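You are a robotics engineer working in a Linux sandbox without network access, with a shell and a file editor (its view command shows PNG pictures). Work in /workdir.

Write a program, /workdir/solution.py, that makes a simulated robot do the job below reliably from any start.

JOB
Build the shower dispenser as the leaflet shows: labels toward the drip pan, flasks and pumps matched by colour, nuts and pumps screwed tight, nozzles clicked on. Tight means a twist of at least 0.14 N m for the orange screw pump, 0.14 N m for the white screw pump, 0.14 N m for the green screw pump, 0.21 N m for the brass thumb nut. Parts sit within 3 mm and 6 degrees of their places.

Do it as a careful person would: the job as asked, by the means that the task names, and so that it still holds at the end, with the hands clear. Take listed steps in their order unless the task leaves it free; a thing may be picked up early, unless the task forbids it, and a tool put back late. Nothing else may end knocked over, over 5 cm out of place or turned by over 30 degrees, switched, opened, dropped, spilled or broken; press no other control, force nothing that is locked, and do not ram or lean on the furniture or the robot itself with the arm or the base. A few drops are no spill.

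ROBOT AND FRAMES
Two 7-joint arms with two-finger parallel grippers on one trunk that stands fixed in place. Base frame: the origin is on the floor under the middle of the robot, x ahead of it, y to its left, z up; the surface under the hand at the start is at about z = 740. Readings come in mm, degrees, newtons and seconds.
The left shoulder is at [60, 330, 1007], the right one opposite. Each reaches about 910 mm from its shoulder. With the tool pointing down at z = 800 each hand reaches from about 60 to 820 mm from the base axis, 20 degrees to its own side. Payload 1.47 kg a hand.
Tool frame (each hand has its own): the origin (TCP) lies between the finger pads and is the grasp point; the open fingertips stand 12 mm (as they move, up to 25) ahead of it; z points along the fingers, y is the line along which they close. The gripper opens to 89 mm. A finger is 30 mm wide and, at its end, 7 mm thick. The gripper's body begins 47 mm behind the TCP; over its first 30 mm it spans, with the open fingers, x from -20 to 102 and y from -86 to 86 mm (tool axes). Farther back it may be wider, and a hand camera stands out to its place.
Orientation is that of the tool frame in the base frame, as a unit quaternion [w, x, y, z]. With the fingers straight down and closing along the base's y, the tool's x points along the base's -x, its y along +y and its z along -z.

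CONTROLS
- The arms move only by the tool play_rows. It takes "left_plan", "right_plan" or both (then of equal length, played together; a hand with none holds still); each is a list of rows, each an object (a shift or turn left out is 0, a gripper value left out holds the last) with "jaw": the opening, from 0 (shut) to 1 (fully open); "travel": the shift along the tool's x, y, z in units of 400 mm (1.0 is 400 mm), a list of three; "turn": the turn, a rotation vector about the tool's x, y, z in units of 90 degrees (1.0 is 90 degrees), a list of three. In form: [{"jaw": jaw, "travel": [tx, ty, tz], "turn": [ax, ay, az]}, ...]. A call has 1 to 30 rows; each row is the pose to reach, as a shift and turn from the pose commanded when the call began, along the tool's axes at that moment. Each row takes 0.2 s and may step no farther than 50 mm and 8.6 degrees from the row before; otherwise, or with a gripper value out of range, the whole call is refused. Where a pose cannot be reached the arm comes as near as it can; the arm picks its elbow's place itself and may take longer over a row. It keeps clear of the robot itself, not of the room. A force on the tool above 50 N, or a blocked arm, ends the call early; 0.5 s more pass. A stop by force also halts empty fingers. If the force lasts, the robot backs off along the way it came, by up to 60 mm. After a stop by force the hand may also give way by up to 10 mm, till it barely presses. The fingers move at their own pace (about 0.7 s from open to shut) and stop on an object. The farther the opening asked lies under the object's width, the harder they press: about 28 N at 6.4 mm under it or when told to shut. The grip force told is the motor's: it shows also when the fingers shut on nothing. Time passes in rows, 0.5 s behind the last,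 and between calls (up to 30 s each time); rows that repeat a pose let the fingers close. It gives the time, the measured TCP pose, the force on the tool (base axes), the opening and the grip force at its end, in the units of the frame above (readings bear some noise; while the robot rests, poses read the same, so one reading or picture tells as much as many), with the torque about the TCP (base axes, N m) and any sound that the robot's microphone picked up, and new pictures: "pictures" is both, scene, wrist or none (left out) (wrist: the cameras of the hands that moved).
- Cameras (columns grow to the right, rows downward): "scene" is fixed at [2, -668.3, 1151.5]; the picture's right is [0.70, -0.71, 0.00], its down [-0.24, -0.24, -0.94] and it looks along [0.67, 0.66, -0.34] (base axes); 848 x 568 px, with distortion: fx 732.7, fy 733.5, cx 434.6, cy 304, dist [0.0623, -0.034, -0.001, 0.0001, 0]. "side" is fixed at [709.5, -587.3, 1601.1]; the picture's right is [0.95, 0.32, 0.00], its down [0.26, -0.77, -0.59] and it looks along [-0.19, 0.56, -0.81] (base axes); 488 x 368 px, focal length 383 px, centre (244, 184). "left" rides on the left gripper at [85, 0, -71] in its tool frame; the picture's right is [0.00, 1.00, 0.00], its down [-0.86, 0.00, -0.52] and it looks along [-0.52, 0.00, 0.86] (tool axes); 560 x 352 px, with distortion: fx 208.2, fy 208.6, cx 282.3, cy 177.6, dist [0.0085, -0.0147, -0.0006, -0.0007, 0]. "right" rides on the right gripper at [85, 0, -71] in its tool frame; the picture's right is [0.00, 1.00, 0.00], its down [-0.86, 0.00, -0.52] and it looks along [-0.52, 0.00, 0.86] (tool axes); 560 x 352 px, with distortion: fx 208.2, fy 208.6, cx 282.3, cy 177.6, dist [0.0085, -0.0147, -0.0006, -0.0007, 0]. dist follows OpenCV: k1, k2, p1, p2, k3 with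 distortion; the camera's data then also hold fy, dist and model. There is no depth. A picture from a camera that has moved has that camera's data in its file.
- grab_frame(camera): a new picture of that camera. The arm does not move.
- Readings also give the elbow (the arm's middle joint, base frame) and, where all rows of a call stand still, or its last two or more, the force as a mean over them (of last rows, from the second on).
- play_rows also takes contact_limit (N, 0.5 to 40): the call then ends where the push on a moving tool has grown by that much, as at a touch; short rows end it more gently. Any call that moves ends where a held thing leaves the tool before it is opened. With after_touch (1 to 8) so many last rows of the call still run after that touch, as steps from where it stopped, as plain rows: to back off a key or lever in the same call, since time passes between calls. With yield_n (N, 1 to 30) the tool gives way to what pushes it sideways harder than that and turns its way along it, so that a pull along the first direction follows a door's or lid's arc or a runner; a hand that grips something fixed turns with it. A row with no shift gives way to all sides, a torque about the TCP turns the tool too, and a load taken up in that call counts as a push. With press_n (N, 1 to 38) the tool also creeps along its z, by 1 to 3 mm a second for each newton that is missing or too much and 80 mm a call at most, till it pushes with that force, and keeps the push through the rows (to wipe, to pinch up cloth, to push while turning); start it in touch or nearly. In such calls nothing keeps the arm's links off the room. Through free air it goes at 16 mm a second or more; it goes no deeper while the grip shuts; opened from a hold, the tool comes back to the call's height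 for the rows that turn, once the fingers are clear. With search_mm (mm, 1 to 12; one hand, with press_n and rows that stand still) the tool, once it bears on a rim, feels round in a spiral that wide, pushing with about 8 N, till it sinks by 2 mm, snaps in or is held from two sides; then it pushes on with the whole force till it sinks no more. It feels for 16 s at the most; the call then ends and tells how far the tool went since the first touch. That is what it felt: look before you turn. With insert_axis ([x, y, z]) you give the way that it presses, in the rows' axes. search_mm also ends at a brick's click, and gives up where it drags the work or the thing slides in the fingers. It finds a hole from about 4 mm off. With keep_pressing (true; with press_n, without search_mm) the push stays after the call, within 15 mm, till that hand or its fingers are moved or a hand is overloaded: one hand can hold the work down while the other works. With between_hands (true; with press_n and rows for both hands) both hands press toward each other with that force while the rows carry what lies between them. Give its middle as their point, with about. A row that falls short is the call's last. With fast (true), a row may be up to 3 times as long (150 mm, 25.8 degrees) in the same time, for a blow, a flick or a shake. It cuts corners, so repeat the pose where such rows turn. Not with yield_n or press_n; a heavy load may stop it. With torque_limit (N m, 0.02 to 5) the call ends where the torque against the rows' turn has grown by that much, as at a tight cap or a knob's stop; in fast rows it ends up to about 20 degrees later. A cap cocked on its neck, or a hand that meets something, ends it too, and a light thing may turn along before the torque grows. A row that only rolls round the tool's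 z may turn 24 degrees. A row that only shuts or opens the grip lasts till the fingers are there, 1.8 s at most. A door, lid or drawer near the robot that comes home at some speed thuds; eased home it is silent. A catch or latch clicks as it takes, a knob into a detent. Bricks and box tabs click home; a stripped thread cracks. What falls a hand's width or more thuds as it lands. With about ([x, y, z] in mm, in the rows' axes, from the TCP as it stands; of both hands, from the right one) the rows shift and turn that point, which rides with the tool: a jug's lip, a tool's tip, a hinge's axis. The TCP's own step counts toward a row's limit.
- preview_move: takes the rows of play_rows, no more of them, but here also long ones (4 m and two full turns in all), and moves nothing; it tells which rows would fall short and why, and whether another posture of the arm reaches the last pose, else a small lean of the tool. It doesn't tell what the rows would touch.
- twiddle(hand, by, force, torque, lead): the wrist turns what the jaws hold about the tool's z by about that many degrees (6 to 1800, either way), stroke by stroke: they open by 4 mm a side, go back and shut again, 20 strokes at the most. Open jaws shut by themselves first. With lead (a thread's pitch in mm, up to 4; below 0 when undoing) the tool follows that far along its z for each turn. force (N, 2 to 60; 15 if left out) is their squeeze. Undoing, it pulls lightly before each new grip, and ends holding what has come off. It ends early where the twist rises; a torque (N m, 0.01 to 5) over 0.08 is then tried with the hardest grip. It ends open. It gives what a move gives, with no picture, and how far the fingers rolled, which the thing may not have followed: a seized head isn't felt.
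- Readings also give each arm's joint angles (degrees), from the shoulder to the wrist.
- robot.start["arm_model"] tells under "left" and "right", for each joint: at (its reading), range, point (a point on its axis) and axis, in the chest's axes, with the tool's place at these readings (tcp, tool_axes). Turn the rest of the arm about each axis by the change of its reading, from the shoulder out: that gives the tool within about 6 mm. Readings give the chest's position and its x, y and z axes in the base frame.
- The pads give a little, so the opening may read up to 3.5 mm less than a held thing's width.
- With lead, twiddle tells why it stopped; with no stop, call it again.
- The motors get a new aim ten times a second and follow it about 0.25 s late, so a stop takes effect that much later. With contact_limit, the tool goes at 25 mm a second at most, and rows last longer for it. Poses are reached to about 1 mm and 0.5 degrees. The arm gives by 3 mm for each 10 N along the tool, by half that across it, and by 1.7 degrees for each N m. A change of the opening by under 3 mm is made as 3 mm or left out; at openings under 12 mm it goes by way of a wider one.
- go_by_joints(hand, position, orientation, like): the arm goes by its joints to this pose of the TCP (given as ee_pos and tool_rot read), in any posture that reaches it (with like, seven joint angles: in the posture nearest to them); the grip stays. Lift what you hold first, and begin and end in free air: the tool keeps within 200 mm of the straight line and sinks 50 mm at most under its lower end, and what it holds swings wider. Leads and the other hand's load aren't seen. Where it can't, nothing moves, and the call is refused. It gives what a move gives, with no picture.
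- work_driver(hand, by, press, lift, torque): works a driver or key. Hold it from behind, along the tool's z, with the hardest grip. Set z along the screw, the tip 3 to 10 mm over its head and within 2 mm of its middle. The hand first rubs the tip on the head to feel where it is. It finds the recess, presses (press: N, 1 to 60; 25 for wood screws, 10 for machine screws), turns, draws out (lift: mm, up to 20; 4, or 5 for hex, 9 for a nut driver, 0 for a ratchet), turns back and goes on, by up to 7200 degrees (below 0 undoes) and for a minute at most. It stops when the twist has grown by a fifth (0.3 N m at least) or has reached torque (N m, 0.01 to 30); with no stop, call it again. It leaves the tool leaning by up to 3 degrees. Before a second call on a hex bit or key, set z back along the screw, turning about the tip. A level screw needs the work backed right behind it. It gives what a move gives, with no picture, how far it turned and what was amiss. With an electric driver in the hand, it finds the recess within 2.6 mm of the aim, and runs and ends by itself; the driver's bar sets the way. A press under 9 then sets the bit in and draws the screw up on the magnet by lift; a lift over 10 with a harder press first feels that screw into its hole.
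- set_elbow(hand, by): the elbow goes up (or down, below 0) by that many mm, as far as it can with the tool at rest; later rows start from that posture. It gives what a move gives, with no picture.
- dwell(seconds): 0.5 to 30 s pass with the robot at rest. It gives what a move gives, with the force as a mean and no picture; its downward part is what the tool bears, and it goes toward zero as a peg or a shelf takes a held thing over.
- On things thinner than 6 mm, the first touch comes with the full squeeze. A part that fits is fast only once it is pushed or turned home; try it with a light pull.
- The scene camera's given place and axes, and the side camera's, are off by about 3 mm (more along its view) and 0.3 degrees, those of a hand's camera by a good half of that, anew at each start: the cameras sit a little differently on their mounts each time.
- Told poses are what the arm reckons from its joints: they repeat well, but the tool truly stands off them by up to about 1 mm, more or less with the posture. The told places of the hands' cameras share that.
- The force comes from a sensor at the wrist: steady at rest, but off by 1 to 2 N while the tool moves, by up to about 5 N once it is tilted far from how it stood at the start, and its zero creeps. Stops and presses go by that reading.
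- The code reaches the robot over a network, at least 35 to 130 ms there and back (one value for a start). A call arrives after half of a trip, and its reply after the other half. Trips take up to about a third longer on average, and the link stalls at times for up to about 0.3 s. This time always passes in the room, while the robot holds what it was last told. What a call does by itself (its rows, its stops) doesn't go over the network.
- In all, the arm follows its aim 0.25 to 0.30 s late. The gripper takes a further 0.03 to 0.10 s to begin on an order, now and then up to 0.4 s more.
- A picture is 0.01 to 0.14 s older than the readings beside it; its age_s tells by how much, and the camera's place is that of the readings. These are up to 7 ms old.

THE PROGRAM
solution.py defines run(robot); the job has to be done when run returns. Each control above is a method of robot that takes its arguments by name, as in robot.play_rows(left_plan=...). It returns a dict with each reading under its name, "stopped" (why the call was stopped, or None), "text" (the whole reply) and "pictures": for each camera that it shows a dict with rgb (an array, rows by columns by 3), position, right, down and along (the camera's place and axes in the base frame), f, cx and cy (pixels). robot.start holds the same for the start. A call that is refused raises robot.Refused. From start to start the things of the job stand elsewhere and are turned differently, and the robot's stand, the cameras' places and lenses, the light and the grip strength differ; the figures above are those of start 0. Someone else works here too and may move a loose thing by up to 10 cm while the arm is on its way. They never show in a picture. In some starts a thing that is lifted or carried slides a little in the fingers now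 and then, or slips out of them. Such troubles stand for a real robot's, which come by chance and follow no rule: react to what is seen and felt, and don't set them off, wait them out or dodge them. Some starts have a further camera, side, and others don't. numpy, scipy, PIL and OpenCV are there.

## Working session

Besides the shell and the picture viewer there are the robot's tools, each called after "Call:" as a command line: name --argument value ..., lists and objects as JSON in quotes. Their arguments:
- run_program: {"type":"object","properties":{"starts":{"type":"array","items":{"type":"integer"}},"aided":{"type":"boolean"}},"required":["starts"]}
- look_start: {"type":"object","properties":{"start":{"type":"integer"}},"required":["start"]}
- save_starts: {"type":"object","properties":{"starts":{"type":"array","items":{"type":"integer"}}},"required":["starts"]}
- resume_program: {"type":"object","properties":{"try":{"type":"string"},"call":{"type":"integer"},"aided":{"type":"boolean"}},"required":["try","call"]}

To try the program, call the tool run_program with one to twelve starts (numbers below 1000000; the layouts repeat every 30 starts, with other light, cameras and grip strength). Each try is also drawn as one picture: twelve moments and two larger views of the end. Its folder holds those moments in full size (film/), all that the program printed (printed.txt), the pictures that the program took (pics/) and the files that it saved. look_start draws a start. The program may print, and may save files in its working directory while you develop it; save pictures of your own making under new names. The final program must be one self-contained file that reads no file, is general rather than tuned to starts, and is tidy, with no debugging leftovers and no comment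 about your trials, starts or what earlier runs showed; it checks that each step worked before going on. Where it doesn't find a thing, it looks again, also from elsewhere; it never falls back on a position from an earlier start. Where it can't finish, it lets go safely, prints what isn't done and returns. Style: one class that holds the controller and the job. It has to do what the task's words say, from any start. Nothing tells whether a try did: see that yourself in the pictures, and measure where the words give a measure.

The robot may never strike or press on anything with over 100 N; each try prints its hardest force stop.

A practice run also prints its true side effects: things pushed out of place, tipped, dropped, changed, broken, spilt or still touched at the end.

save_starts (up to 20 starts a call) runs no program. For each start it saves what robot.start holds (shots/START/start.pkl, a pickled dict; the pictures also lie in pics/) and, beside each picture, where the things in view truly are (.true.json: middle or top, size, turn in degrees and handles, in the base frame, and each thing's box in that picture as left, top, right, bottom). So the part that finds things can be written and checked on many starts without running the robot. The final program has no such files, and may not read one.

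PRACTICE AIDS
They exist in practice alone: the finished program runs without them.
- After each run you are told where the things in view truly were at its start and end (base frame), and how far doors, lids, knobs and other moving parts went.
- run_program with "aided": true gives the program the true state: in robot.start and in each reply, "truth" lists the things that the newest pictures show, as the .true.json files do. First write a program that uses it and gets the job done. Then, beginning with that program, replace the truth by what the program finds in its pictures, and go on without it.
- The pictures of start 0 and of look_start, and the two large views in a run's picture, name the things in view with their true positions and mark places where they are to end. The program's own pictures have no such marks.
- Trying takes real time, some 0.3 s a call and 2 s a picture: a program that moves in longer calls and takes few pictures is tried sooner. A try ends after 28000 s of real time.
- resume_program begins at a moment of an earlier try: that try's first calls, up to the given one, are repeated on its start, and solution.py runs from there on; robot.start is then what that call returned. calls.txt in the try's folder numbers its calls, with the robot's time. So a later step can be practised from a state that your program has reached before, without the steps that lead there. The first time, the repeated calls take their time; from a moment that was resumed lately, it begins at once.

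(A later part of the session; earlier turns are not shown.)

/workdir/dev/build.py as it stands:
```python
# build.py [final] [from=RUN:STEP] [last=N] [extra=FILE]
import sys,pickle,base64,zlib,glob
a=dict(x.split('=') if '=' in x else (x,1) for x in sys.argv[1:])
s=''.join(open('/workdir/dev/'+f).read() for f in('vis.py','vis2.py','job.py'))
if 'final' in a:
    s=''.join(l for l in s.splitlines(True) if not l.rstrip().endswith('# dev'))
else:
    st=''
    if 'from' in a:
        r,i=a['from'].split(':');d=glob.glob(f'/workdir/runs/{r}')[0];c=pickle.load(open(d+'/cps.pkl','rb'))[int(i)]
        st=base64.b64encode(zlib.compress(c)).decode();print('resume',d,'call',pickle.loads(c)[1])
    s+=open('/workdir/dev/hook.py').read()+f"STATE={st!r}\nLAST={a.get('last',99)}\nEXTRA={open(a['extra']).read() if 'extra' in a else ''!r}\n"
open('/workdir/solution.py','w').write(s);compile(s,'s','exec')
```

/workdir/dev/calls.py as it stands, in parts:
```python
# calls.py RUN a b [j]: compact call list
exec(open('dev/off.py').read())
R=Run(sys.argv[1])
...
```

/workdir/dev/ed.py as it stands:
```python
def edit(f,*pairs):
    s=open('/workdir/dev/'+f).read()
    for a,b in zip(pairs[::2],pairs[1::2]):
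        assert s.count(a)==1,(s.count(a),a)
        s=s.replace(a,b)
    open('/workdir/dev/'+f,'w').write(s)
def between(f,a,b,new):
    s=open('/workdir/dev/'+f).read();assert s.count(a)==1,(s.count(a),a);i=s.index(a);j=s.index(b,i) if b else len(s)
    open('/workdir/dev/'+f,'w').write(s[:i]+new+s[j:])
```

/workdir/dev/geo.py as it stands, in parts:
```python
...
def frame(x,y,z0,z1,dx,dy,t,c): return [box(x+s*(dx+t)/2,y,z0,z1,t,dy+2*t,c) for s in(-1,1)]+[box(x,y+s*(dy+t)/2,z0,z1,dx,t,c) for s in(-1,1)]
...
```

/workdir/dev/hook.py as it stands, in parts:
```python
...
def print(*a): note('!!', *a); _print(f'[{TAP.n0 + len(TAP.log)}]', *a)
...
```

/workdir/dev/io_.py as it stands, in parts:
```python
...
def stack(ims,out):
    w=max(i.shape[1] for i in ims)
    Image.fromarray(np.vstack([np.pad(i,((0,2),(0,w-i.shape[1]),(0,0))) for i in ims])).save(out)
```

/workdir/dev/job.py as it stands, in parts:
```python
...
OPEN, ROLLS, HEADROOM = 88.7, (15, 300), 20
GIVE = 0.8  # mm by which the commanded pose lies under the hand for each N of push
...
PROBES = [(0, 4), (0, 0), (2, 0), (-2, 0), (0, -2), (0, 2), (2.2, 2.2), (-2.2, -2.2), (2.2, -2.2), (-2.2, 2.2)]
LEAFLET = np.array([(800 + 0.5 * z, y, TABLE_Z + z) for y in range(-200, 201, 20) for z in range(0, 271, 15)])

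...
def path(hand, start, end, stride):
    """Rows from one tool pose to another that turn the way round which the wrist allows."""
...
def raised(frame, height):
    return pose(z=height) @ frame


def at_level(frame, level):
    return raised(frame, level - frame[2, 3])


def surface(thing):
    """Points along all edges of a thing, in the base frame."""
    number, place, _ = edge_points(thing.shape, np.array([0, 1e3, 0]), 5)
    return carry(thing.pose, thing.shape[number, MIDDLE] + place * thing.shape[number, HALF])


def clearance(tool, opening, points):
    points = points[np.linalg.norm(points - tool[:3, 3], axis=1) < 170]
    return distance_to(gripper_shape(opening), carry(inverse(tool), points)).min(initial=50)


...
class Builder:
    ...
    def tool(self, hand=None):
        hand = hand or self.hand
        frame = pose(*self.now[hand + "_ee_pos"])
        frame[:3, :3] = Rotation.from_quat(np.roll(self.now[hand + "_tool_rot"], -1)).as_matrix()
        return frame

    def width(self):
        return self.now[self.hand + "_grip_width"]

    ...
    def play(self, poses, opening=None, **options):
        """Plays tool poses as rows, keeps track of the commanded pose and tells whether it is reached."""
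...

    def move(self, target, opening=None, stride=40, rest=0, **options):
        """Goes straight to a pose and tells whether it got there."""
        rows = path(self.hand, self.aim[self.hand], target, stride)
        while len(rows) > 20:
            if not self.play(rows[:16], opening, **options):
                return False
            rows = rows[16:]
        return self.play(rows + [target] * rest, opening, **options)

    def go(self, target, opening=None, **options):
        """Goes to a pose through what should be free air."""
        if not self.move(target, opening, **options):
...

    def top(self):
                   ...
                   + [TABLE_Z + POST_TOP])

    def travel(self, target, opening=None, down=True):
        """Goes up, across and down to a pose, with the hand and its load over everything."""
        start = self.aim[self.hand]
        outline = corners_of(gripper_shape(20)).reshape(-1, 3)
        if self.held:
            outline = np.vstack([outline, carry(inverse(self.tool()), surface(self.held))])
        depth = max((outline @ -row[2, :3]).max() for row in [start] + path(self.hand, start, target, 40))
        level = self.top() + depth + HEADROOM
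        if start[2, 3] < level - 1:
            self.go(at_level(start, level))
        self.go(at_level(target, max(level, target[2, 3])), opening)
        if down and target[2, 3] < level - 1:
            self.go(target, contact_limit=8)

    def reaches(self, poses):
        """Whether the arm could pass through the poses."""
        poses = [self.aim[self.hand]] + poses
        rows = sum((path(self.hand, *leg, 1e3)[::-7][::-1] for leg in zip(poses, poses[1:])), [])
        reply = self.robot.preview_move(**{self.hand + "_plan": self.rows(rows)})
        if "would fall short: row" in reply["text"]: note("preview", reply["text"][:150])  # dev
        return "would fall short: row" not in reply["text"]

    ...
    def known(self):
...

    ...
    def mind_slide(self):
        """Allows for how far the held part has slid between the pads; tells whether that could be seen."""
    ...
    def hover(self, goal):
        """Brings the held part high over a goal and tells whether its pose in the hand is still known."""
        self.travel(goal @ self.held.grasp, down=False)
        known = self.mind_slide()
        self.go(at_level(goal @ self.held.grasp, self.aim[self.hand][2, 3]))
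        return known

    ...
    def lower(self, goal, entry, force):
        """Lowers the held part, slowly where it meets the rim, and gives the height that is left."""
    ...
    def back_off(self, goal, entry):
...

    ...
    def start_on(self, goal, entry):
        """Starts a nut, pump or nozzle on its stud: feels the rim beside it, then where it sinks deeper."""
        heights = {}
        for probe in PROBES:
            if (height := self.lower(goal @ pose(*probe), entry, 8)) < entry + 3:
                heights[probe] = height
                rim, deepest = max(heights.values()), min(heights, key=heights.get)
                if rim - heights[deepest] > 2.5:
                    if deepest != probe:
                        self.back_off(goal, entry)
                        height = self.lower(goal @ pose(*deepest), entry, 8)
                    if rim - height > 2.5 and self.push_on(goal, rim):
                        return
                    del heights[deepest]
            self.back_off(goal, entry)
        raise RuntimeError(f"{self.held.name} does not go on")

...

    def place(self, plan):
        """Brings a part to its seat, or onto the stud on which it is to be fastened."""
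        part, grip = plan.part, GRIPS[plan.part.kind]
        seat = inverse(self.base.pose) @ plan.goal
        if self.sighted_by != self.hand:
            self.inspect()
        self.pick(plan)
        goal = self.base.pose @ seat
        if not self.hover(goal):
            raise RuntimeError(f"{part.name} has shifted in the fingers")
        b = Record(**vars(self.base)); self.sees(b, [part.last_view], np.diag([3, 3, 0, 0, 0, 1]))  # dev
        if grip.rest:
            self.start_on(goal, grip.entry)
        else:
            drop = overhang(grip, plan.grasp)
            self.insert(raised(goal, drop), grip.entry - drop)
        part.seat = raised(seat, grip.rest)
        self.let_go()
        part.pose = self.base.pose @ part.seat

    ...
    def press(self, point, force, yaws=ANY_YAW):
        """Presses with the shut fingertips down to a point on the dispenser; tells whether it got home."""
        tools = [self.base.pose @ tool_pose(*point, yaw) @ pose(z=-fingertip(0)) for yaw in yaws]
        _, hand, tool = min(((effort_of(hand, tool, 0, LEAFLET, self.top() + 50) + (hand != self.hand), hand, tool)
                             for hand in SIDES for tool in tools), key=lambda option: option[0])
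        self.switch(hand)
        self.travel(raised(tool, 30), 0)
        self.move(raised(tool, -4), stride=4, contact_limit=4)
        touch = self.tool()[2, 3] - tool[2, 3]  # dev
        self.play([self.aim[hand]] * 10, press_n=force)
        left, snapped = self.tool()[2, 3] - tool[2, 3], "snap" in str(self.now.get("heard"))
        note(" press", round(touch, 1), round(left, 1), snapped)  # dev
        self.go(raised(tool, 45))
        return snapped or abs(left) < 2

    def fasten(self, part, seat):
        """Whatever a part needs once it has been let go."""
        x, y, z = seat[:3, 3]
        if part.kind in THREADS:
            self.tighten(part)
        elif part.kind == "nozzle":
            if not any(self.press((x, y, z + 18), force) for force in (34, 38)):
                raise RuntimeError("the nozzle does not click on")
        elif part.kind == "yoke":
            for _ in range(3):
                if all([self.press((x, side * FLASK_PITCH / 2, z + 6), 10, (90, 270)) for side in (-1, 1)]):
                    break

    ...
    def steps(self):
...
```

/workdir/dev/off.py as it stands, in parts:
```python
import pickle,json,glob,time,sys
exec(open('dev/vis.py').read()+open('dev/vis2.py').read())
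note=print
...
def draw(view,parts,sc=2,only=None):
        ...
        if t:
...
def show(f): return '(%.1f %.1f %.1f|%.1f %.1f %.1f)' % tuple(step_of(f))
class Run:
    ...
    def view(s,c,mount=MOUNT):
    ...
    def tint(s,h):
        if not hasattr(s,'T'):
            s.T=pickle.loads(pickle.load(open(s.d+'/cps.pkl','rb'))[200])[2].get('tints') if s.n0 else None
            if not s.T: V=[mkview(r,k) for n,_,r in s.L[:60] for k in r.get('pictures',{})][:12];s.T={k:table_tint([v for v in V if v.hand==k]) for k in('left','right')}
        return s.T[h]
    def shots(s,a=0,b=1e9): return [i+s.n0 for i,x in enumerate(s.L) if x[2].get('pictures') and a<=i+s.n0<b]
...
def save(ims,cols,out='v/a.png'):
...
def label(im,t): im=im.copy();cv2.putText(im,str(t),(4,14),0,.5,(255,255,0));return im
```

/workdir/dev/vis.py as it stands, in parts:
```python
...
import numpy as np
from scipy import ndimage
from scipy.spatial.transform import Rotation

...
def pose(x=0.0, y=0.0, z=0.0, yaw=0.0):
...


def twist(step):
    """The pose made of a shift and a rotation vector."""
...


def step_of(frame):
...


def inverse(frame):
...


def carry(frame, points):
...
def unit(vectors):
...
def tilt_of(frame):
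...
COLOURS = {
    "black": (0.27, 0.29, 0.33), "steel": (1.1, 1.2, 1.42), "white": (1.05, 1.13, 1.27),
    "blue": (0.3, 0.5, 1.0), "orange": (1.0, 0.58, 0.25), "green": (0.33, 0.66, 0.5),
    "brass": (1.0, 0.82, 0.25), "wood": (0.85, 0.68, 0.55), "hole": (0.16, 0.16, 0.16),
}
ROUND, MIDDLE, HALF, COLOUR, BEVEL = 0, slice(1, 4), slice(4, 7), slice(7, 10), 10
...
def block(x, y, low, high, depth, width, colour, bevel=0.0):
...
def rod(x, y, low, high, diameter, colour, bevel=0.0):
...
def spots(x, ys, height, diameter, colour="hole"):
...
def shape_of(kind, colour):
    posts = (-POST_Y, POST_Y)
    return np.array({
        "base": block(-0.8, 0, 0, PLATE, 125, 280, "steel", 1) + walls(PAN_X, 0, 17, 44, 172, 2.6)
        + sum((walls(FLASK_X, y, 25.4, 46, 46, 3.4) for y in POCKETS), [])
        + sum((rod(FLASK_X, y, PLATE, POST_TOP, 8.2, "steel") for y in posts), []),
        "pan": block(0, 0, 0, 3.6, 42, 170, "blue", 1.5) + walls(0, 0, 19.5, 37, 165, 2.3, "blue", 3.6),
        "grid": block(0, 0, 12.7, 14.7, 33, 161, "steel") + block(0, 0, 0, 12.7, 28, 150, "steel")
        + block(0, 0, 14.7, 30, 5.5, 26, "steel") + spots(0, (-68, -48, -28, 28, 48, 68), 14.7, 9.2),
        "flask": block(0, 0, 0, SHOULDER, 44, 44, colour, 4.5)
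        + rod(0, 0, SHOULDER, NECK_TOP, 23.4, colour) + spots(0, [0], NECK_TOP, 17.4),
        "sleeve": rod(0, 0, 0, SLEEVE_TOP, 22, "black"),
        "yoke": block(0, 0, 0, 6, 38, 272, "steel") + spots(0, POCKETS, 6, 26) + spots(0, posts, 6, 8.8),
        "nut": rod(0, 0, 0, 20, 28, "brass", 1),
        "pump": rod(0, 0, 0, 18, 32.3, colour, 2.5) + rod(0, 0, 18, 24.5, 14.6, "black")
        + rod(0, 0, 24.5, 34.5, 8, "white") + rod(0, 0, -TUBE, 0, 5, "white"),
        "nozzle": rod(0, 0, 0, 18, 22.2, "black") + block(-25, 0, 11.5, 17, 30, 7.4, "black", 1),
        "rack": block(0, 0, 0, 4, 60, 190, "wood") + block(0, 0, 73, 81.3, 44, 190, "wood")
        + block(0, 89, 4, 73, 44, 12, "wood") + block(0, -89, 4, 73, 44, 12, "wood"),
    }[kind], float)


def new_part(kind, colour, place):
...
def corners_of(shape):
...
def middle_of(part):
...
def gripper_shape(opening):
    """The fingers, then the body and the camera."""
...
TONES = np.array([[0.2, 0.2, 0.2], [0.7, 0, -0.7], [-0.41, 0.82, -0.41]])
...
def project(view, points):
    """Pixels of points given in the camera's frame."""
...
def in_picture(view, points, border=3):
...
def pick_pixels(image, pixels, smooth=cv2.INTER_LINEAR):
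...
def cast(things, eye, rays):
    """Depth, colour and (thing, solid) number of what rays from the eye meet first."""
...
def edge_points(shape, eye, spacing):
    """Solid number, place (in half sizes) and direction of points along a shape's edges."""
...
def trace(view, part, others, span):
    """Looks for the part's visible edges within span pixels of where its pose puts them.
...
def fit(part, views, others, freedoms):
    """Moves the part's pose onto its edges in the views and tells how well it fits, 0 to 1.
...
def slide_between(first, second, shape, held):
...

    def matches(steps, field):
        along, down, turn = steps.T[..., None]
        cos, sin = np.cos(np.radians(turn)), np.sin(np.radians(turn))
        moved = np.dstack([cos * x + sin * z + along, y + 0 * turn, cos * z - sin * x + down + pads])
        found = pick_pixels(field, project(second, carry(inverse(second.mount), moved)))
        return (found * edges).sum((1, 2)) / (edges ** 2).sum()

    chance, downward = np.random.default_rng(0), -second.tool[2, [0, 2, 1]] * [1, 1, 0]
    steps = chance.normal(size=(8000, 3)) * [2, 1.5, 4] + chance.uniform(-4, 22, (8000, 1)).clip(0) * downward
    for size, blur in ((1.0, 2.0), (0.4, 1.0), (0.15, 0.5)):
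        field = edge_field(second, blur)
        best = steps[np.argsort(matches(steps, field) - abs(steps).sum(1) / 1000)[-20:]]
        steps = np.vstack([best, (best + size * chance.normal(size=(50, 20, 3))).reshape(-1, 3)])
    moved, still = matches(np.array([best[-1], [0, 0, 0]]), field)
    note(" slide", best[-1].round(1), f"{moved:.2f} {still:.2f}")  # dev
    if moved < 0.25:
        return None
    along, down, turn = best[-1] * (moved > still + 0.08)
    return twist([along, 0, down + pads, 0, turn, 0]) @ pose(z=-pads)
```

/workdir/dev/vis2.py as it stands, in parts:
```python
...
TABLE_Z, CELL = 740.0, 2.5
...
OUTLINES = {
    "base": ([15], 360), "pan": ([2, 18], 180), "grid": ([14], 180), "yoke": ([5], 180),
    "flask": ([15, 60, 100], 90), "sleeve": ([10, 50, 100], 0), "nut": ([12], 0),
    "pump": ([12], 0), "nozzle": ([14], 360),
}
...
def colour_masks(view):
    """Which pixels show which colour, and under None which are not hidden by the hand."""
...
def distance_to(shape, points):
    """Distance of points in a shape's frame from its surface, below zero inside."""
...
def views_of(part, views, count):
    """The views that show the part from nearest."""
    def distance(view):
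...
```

View /workdir/v/a.png

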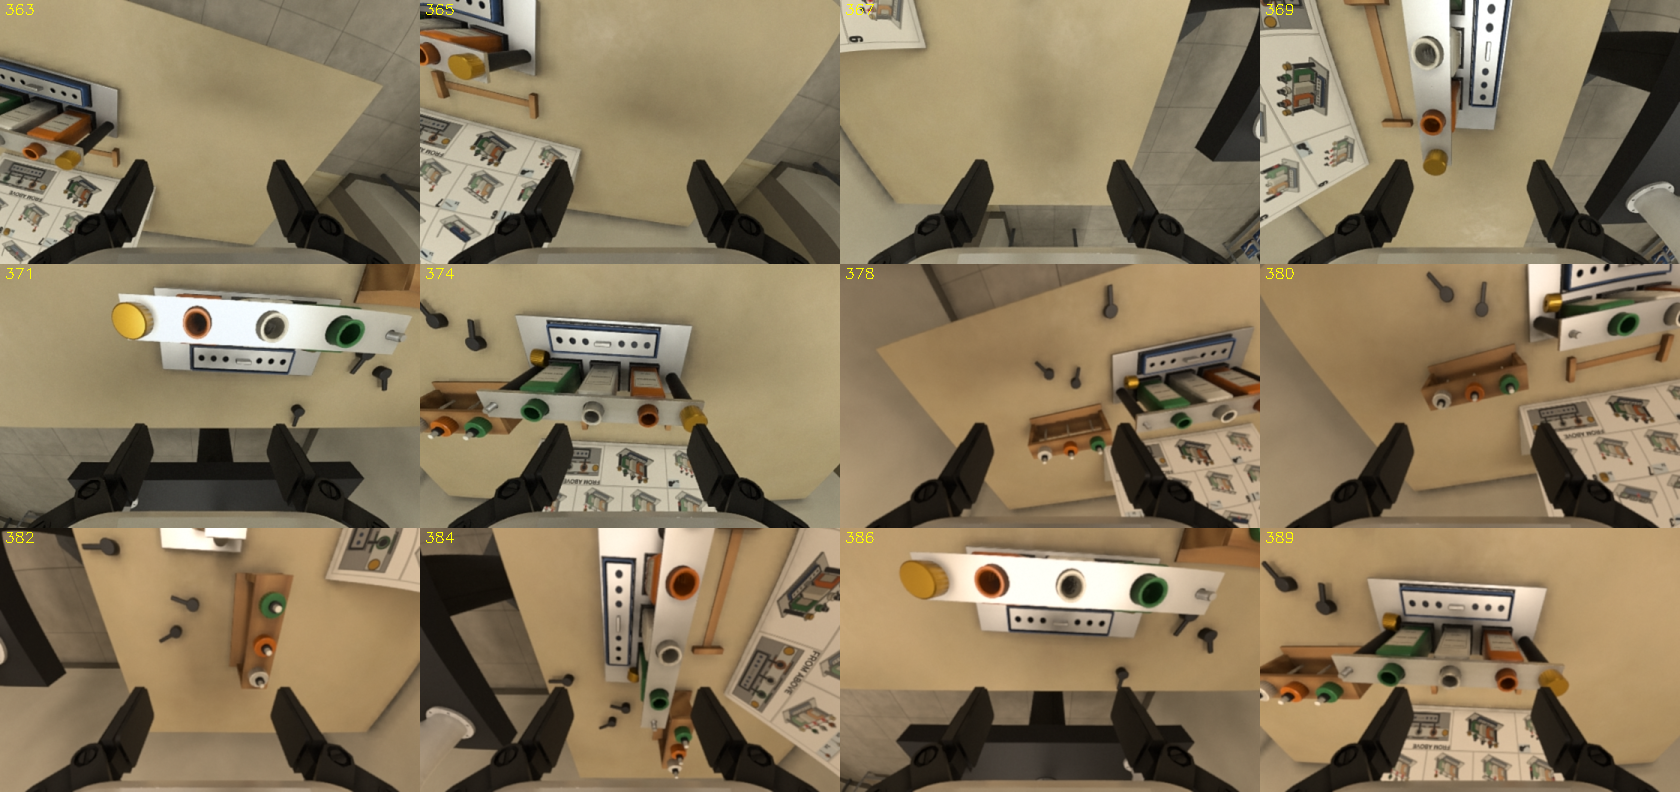

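View /workdir/runs/019_start40/film.png

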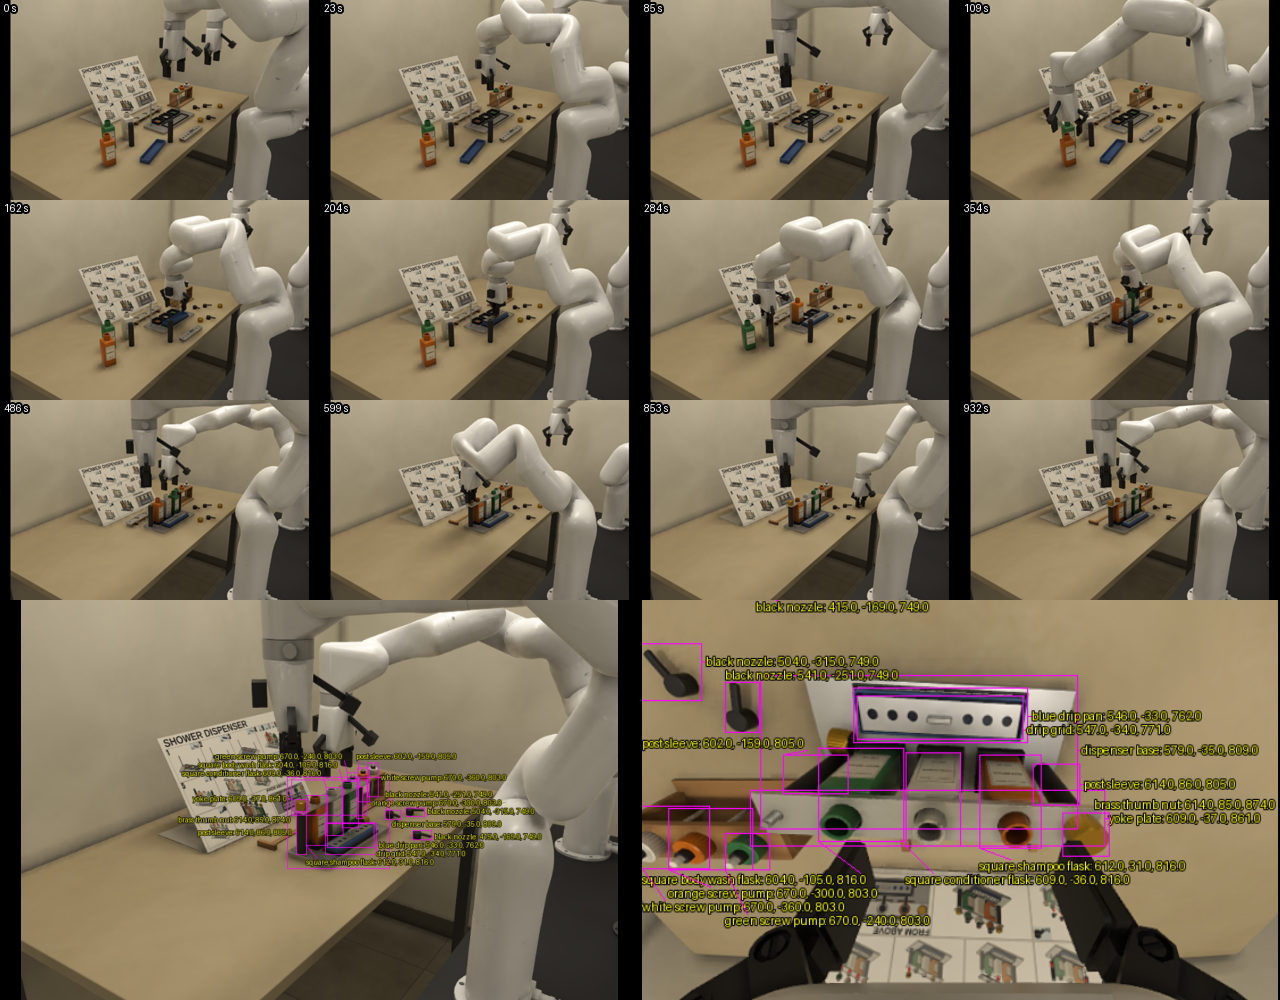

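```bash
cd /workdir && cat > dev/e1.py <<'E'
exec(open('dev/ed.py').read())
edit('vis.py','''    chance, downward = np.random.default_rng(0), -second.tool[2, [0, 2, 1]] * [1, 1, 0]
''','''    chance, downward = np.random.default_rng(0), unit(-second.tool[2, [0, 2, 1]] * [1, 1, 0])
''','''        best = steps[np.argsort(matches(steps, field) - abs(steps).sum(1) / 1000)[-20:]]
''','''        aside = steps - (steps @ downward).clip(0)[:, None] * downward
        best = steps[np.argsort(matches(steps, field) - 0.04 * np.log1p(aside ** 2 @ [0.4, 0.2, 0.1]))[-20:]]
''','if moved < 0.25:','if moved < 0.2:',
'''        "nut": rod(0, 0, 0, 20, 28, "brass", 1),''','''        "nut": rod(0, 0, 0, 20, 28, "brass", 1) + spots(0, [0], -0.05, 9),''',
'''        + block(0, 89, 4, 73, 44, 12, "wood") + block(0, -89, 4, 73, 44, 12, "wood"),
''','''        + block(0, 89, 4, 73, 44, 12, "wood") + block(0, -89, 4, 73, 44, 12, "wood"),
        "trestle": block(0, 0, 0, 4, 14, 180, "wood")
        + block(0, 95, 0, 16, 50, 12, "wood") + block(0, -95, 0, 16, 50, 12, "wood"),
''')
between('job.py','def surface(','def clearance','''def surface(thing, spacing=5):
    """Points along all edges of a thing, in the base frame."""
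    number, place, _ = edge_points(thing.shape, np.array([0, 1e3, 0]), spacing)
    return carry(thing.pose, thing.shape[number, MIDDLE] + place * thing.shape[number, HALF])


def level_over(points, outline, tool):
    """The lowest level at which an outline that rides with the tool passes well over the points."""
    outline = carry(at_level(tool, 0), outline)
    aside = spatial.distance.cdist(outline[:, :2], points[:, :2])
    over = (points[:, 2] - outline[:, 2:] - 2 * (aside - 15).clip(0)).max()
    return max(over, TABLE_Z + 10 - outline[:, 2].min()) + HEADROOM


''')
edit('vis.py','from scipy import ndimage\n','from scipy import ndimage, spatial\n')
between('job.py','    def move(','    def go(','''    def follow(self, rows, opening=None, **options):
        """Plays any number of rows and tells whether the last was reached."""
        while len(rows) > 20:
            if not self.play(rows[:16], opening, **options):
                return False
            rows = rows[16:]
        return self.play(rows, opening, **options)

    def move(self, target, opening=None, stride=40, rest=0, **options):
        """Goes straight to a pose and tells whether it got there."""
        return self.follow(path(self.hand, self.aim[self.hand], target, stride) + [target] * rest, opening, **options)

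''')
between('job.py','    def travel(','    def reaches','''    def travel(self, target, opening=None):
        """Takes the empty hand up over everything, across and down to a pose."""
        start, outline = self.aim[self.hand], corners_of(gripper_shape(20)).reshape(-1, 3)
        depth = max((outline @ -row[2, :3]).max() for row in [start] + path(self.hand, start, target, 40))
        level = self.top() + depth + HEADROOM
        if start[2, 3] < level - 1:
            self.go(at_level(start, level))
        self.go(at_level(target, max(level, target[2, 3])), opening)
        if target[2, 3] < level - 1:
            self.go(target, contact_limit=8)

    def convey(self, target):
        """Carries the held part to above a pose, slowly and no higher than what lies in the way demands."""
        hand = Record(shape=gripper_shape(self.width()), pose=np.eye(4))
        outline = np.vstack([surface(hand, 14), carry(inverse(self.tool()), surface(self.held, 8))])
        points = np.vstack([surface(other, 10) for other in self.known() if other is not self.held])
        rows = [self.aim[self.hand]] + path(self.hand, self.aim[self.hand], target, 20)
        levels = np.maximum.accumulate([max(level_over(points, outline, row), rows[0][2, 3]) for row in rows])
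        slope = 25 * np.arange(len(rows))
        levels = np.maximum.accumulate((levels - slope)[::-1])[::-1] + slope
        rows = [at_level(row, level) for row, level in zip(rows, levels)]
        note(" convey", np.round(levels[::3] + (outline @ target[2, :3]).min() - TABLE_Z).astype(int))  # dev
        if not self.follow(path(self.hand, self.aim[self.hand], rows[0], 25) + rows[1:]):
            self.go(at_level(self.aim[self.hand], levels[-1]), stride=20)
            self.go(rows[-1], stride=20)

''')
edit('job.py','''        """Brings the held part high over a goal and''','''        """Brings the held part over a goal and''','self.travel(goal @ self.held.grasp, down=False)','self.convey(goal @ self.held.grasp)',
'''        touch = self.tool()[2, 3] - tool[2, 3]  # dev
        self.play([self.aim[hand]] * 10, press_n=force)
''','','''        self.move(raised(tool, -4), stride=4, contact_limit=4)
''','''        self.move(raised(tool, 9), stride=10, contact_limit=5)
        self.play([raised(tool, height) for height in np.linspace(7, -GIVE * force - 8, 24)], contact_limit=force)
''','note(" press", round(touch, 1), round(left, 1), snapped)','note(" press", force, round(left, 1), snapped, self.now[hand + "_wrist_force"], bool(self.now["stopped"]))',
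'return snapped or abs(left) < 2','return snapped or abs(left) < 3.2','for force in (34, 38)','for force in (30, 38)')
between('job.py','                if rim - heights[deepest] > 2.5:','    def place(self','''                if rim - heights[deepest] > 1.5:
                    if deepest != probe:
                        self.back_off(goal, entry)
                        height = self.lower(goal @ pose(*deepest), entry, 8)
                    if rim - height > 4.5 or rim - self.push(goal) > 3.8:
                        return
                    del heights[deepest]
            self.back_off(goal, entry)
        raise RuntimeError(f"{self.held.name} does not go on")

    def push(self, goal):
        """Pushes the held part firmly down and gives the height that is left."""
        self.play([self.aim[self.hand]] * 8, press_n=16, insert_axis=(-self.tool()[2, :3]).tolist())
        self.move(self.tool())
        self.mind_slide()
        note(" push", round(step_of(inverse(goal) @ self.held.pose)[2], 1))  # dev
        return step_of(inverse(goal) @ self.held.pose)[2]

''')
E
python3 dev/e1.py && cat > dev/q.py <<'E'
exec(open('dev/off.py').read())
R=Run('019_start40');st=pickle.loads(pickle.load(open(R.d+'/cps.pkl','rb'))[200])[2]
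ims=[]
for c in (365,380,384,369):
    v=R.view(c);v.mount=st['mounts'][v.hand];t=new_part('trestle','wood',pose(715,0,740));rack=st['parts'][-1]
    im=cv2.resize(v.rgb,None,fx=1.5,fy=1.5,interpolation=cv2.INTER_CUBIC)
    for th in (t,rack):
        n,pl,_=edge_points(th.shape,np.array([0,1e3,0]),4);P=carry(inverse(v.tool@v.mount)@th.pose,th.shape[n,MIDDLE]+pl*th.shape[n,HALF])
        for u in project(v,P): cv2.circle(im,tuple(np.round(u*1.5+.25).astype(int)),0,(0,255,255),-1)
    P=np.array([(x,y,740) for x in (375,900) for y in range(-600,601,10)]+[(x,y,740) for y in (-560,560) for x in range(375,900,10)]+list(LEAFLET if 0 else [(800+.5*z,y,740+z) for y in (-200,200) for z in range(0,271,10)]+[(800,y,740) for y in range(-200,200,10)]))
    P=carry(inverse(v.tool@v.mount),P)
    for u in project(v,P[in_picture(v,P)]): cv2.circle(im,tuple(np.round(u*1.5+.25).astype(int)),1,(255,0,255),-1)
    ims.append(im)
save(ims,2)
E
python3 dev/q.py
```

```text
(no output)
```

View /workdir/v/a.png

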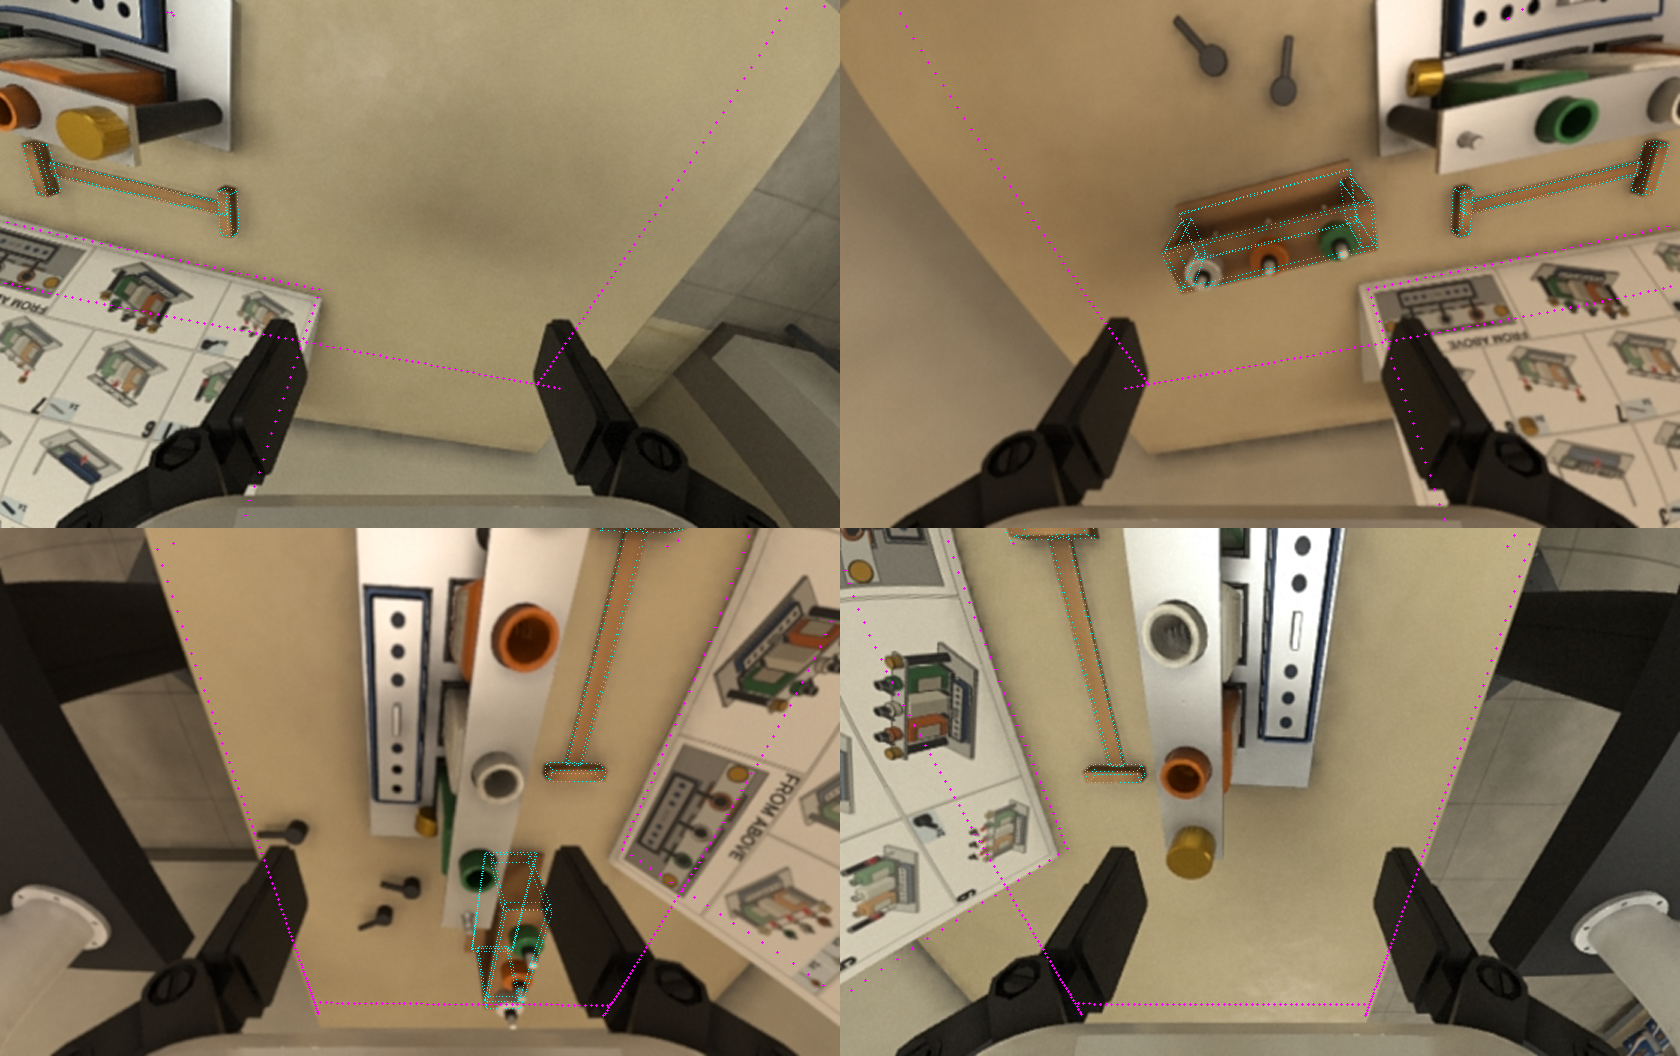

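```bash
cd /workdir && cat > dev/vis3.py <<'E'


# --------------------------------------------------------------- search for a fallen part

FLIPS = [twist([0, 0, 0, *180 * axis]) for axis in np.eye(3)]
SPACE = np.stack(np.meshgrid(np.arange(372, 800, 6), np.arange(-600, 600, 6), TABLE_Z + np.arange(4, 170, 7),
                             indexing="ij"), -1).astype(float)


def clues_in(view, colours, others):
    """How far away the known things are in a view, and how much each pixel speaks for a further
    thing of each of the colours (the maps lie one under another)."""
    camera, lens, size = view.tool @ view.mount, view.lens, view.image.shape[1::-1]
    v, u = np.mgrid[1:size[1]:2, 1:size[0]:2]
    rays = unit(np.dstack([(u - lens["cx"]) / lens["f"], (v - lens["cy"]) / lens["f"], 1 + 0 * u])) @ camera[:3, :3].T
    depth, shown, owner = (found.reshape(*u.shape, -1) for found in cast(others, camera[:3, 3], rays.reshape(-1, 3)))
    x, y, _ = np.moveaxis(camera[:3, 3] + rays * (camera[2, 3] - TABLE_Z) / (-rays[..., 2:]).clip(1e-3), -1, 0)
    known = (owner[..., 0] >= 0) | (x > 380) & (abs(y) < 590) & ((x < 790) | (abs(y) > 400))
    masks, maps = colour_masks(view), []
    for colour in colours:
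        alike = (owner[..., 0] >= 0) & (np.linalg.norm((shown - np.log(COLOURS[colour])) @ TONES.T, axis=-1) < 0.45)
        pro, con = (cv2.resize(np.float32(np.where(known, sure, unsure) * ~ndimage.binary_dilation(alike)), size)
                    for sure, unsure in ((1, 0.2), (0.5, 0.3)))
        maps.append(cv2.GaussianBlur(pro * masks[colour] - con * (masks[None] - masks[colour]), (0, 0), 0.7))
    return Record(view=view, camera=camera, maps=np.vstack(maps),
                  depth=cv2.resize(np.float32(depth), size, interpolation=cv2.INTER_NEAREST))


def support_of(clues, points, layers=0, normals=None):
    """How much the views speak for points of a further thing; with normals, by the area that they show."""
    total, votes = 0.0, 0.3
    for clue in clues:
        local = carry(inverse(clue.camera), points)
        distance, pixels = np.linalg.norm(local, axis=-1), project(clue.view, local)
        weight = in_picture(clue.view, local) * (250 / distance.clip(200)) ** 2
        weight *= distance < pick_pixels(clue.depth, pixels, cv2.INTER_NEAREST) + 4
        pixels[..., 1] += layers * len(clue.depth)
        area = 1 if normals is None else 4 * (-(normals @ clue.camera[:3, :3] * local).sum(-1) / distance).clip(0)
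        total, votes = total + weight * area * pick_pixels(clue.maps, pixels), votes + weight
    return total / votes if normals is None else total.sum(-1) / votes.sum(-1).clip(0.6 * len(clues) * total.shape[-1])


def skin_of(part, colours):
    """Points spread evenly over a part's surface, their normals and which colour they have."""
    shape = part.shape[part.shape[:, 6] > 0.5]
    corners = corners_of(shape).reshape(-1, 3)
    points = np.random.default_rng(0).uniform(corners.min(0) - 1, corners.max(0) + 1, (30000, 3))
    points = points[abs(distance_to(shape, points) - 0.25) < 0.25][:160]
    normals = unit(np.stack([distance_to(shape, points + 0.01 * axis) - distance_to(shape, points) for axis in np.eye(3)], -1))
    tints = shape[np.argmin([distance_to(solid[None], points) for solid in shape], 0), COLOUR]
    return points, normals, np.argmin([abs(tints - np.log(COLOURS[colour])).sum(1) for colour in colours], 0)


def poses_near(spot, skin, clues):
    """Poses of a part that covers the spot, bred from random ones; the best supported first."""
    chance, (points, normals, layers) = np.random.default_rng(0), skin
    middle = points.mean(0)
    points = points - middle

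    def rate(turns, places):
        axes = turns.as_matrix().transpose(0, 2, 1)
        places[:, 2] = np.maximum(places[:, 2], TABLE_Z - (points @ axes)[..., 2].min(1))
        return support_of(clues, points @ axes + places[:, None], layers, normals @ axes)

    count, kept, young = 3000, 30, 24
    angles = chance.uniform(0, 360, (count, 3))
    angles[:2000, 1:] = 90 * chance.integers(4, size=(2000, 2))
    turns = Rotation.from_euler("ZXZ", angles, degrees=True)
    places = spot - turns.apply(chance.choice(points, count)) * [0.8, 0.8, 0.5]
    best = np.argsort(rate(turns, places))[-kept:]
    for size in 7 * 0.8 ** np.arange(11):
        parents, share = np.repeat(best, young), size * (np.arange(kept * young)[:, None] % young > 0)
        steps = share * chance.normal(size=(kept * young, 6)) * (chance.random((kept * young, 6)) < 0.6)
        turns = turns[parents] * Rotation.from_rotvec(0.7 * steps[:, 3:] / np.sqrt((points ** 2).sum(1).mean() - points.var(0)))
        places = places[parents] + steps[:, :3]
        scores = rate(turns, places)
        best = young * np.arange(kept) + scores.reshape(kept, young).argmax(1)
    return [(scores[index], twist([*places[index], *turns[index].as_rotvec(degrees=True)]) @ pose(*-middle))
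            for index in best[np.argsort(-scores[best])]]


def any_way(part, shift):
    """All six freedoms of a part, with the turns about its middle."""
    corners = corners_of(part.shape).reshape(-1, 3)
    middle, size = part.shape[0, MIDDLE], np.ptp(corners, axis=0) ** 2 / 4
    turns = np.diag((50 * shift / np.sqrt(size.sum() - size)).clip(0, 5 * shift))
    turns[2] *= OUTLINES[part.kind][1] > 0
    return np.vstack([np.c_[shift * np.eye(3), np.zeros((3, 3))], np.c_[np.radians(np.cross(middle, turns)), turns]])


def locate(part, views, others, spot=None):
    """Looks for a part in any pose, everywhere or at a spot; gives it the best and tells how well that fits."""
    colours = [part.colour] + ["black", "white"] * (part.kind == "pump")
    clues, skin = [clues_in(view, colours, others) for view in views], skin_of(part, colours)
    spots = [] if spot is None else [spot]
    if spot is None:
        found = ndimage.gaussian_filter(support_of(clues, SPACE.reshape(len(SPACE), -1, 3)).reshape(SPACE.shape[:3]), 1)
        while len(spots) < 3 and found.max() > 0.08:
            spots.append(SPACE[np.unravel_index(found.argmax(), found.shape)])
            note("  spot", spots[-1], round(found.max(), 2))  # dev
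            found[np.linalg.norm((SPACE - spots[-1])[..., :2], axis=-1) < 40] = 0
    guesses = []
    for spot in spots:
        part.pose = pose(*spot - part.shape[0, MIDDLE])
        nearest = views_of(part, views, 5)
        near = [clue for clue in clues if any(clue.view is view for view in nearest)]
        guesses += [(score, place, near) for score, place in poses_near(spot, skin, near)[:9:2]] if near else []

    def judge(place, near):
        part.pose, shots = place, [clue.view for clue in near]
        quality = [fit(part, shots, others, any_way(part, shift)) for shift in (2, 0.8)][-1]
        edges = sum((found.weight * (abs(found.offset) < 0.9) - 0.2).sum() for view in shots
                    if (found := trace(view, part, others, 2)))
        score = support_of(near, carry(part.pose, skin[0])[None], skin[2], skin[1][None] @ part.pose[:3, :3].T).item()
        note("  judge", show(part.pose), f"tilt {tilt_of(part.pose):.0f} q{quality:.2f} e{edges:.0f} s{score:.2f}")  # dev
        return Record(merit=max(edges, 0) * max(score, 0), quality=quality * (score > 0.15), pose=part.pose, near=near)

    if not guesses:
        return 0.0
    judged = [judge(*guess[1:]) for guess in sorted(guesses, key=lambda guess: -guess[0])[:7]]
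    best, middle = max(judged, key=lambda guess: guess.merit), pose(*part.shape[0, MIDDLE])
    judged = [best] + [judge(best.pose @ middle @ flip @ inverse(middle), best.near) for flip in FLIPS]
    best = max(judged, key=lambda guess: guess.merit)
    part.pose = best.pose
    return best.quality
E
sed -i "s/'vis.py','vis2.py','job.py'/'vis.py','vis2.py','vis3.py','job.py'/" dev/build.py
sed -i "s#open('dev/vis2.py').read())#open('dev/vis2.py').read()+open('dev/vis3.py').read())#" dev/off.py
sed -i 's/"rack": block(0, 0, 0, 4, 60, 190/"rack": block(0, 0, 0, 4, 76, 190/' dev/vis.py
sed -i 's/(800 + 0.5 \* z, y, TABLE_Z + z)/(800 + 0.35 * z, y, TABLE_Z + z)/' dev/job.py
cat >> dev/off.py <<'E'
def state(R,i=200): return pickle.loads(pickle.load(open(R.d+'/cps.pkl','rb'))[i])[2]
def views(R,a,b):
    st=state(R);V=[R.view(c) for c in R.shots(a,b)]
    for v in V: v.mount=st['mounts'][v.hand]
    return V
def crop(v,p,parts,sc=4,r=45):
    im=draw(v,parts,sc,[p]);u=project(v,carry(inverse(v.tool@v.mount),middle_of(p)))*sc
    return label(cv2.getRectSubPix(im,(int(2*r*sc),int(2*r*sc)),(float(u[0]),float(u[1]))),v.call)
E
cat > dev/q.py <<'E'
exec(open('dev/off.py').read())
ims=[]
for n,a,b,sc,r in(('019_start40',350,360,6,25),('019_start40',362,400,6,25),('019_start42',125,134,2,75)):
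    R=Run(n);st=state(R);V=views(R,a,b);p=[x for x in st['parts'] if x.lost][0];p.shape=shape_of(p.kind,p.colour);O=[x for x in st['parts'] if not x.lost]
    t=time.time();q=locate(p,V,O);print(n,q,show(p.pose),middle_of(p),time.time()-t)
    ims+=[crop(v,p,[p]+O,sc,r) for v in views_of(p,V,3)]
save(ims,5)
E
python3 dev/q.py
```

```text
  spot [ 576. -144.  772.] 0.61
  spot [ 576. -186.  814.] 0.25
  judge (579.4 -143.1 774.9|-163.2 40.0 43.1) tilt 150 q0.44 e15 s0.68
  judge (572.6 -152.5 768.2|-90.3 -0.5 -17.7) tilt 90 q0.72 e38 s0.59
  judge (573.1 -151.8 767.1|-11.4 112.3 114.6) tilt 88 q0.73 e38 s0.68
  judge (572.9 -152.0 767.3|8.1 118.9 124.1) tilt 87 q0.74 e42 s0.69
  judge (572.8 -153.0 768.3|-87.7 -0.3 -14.8) tilt 87 q0.75 e39 s0.59
  judge (579.9 -162.0 783.6|-37.6 -96.0 -23.5) tilt 102 q0.23 e3 s0.58
  judge (567.9 -165.2 778.7|-72.7 7.8 -29.8) tilt 72 q0.24 e2 s0.49
  judge (576.0 -132.1 767.7|-10.9 -125.3 122.1) tilt 92 q0.81 e31 s0.47
  judge (575.9 -132.1 767.8|92.2 -7.6 -4.8) tilt 93 q0.82 e33 s0.43
  judge (572.9 -151.8 767.2|-88.9 5.7 -8.3) tilt 89 q0.77 e43 s0.56
019_start40 0.742359505720925 (572.9 -152.0 767.3|8.1 118.9 124.1) [ 574.49 -142.13  767.72] 2.991868019104004
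  spot [ 570. -138.  772.] 0.68
  judge (565.9 -138.8 767.8|-94.7 79.4 -95.2) tilt 102 q0.57 e30 s0.48
  judge (568.5 -141.4 769.7|59.6 115.7 21.9) tilt 129 q0.25 e7 s0.52
  judge (567.4 -138.9 770.9|45.3 110.3 7.2) tilt 119 q0.39 e20 s0.50
  judge (566.9 -141.2 767.6|-123.6 43.7 -90.8) tilt 108 q0.38 e13 s0.52
  judge (568.5 -139.9 769.2|45.4 114.6 -1.5) tilt 123 q0.39 e18 s0.49
  judge (583.8 -146.0 764.1|26.4 -81.1 -67.3) tilt 79 q0.76 e38 s0.26
  judge (583.8 -146.2 764.2|-83.7 -26.4 80.3) tilt 79 q0.76 e36 s0.31
  judge (565.5 -138.6 767.2|64.9 75.6 27.1) tilt 98 q0.60 e32 s0.49
019_start40 0.5966582141475251 (565.5 -138.6 767.2|64.9 75.6 27.1) [ 574.66 -142.4   765.7 ] 6.2369208335876465
  spot [684. 132. 800.] 0.87
  spot [750. 114. 772.] 0.84
  spot [720. 162. 744.] 0.29
  judge (773.3 104.8 785.0|-120.8 13.8 119.3) tilt 91 q0.70 e162 s0.58
  judge (773.3 104.8 784.7|-120.4 13.8 119.8) tilt 90 q0.70 e163 s0.59
  judge (773.3 104.8 784.8|-120.5 13.8 119.6) tilt 90 q0.70 e164 s0.59
  judge (774.3 104.9 786.4|-126.6 11.1 114.0) tilt 96 q0.45 e77 s0.62
  judge (775.3 104.1 788.6|-132.5 18.9 109.3) tilt 101 q0.33 e35 s0.67
  judge (775.3 104.5 787.6|-131.6 10.5 109.2) tilt 100 q0.34 e42 s0.63
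  judge (671.0 129.2 784.5|10.9 89.5 -10.3) tilt 90 q0.82 e206 s0.58
  judge (773.3 104.8 784.6|-120.2 13.8 119.8) tilt 90 q0.70 e163 s0.59
  judge (773.2 104.8 784.6|-10.3 -89.8 -10.7) tilt 90 q0.70 e163 s0.48
  judge (671.0 129.3 784.5|120.2 -14.7 120.4) tilt 90 q0.82 e205 s0.48
019_start42 0.8197835145403782 (671.0 129.2 784.5|10.9 89.5 -10.3) [722.21 116.95 784.5 ] 7.305620193481445
```

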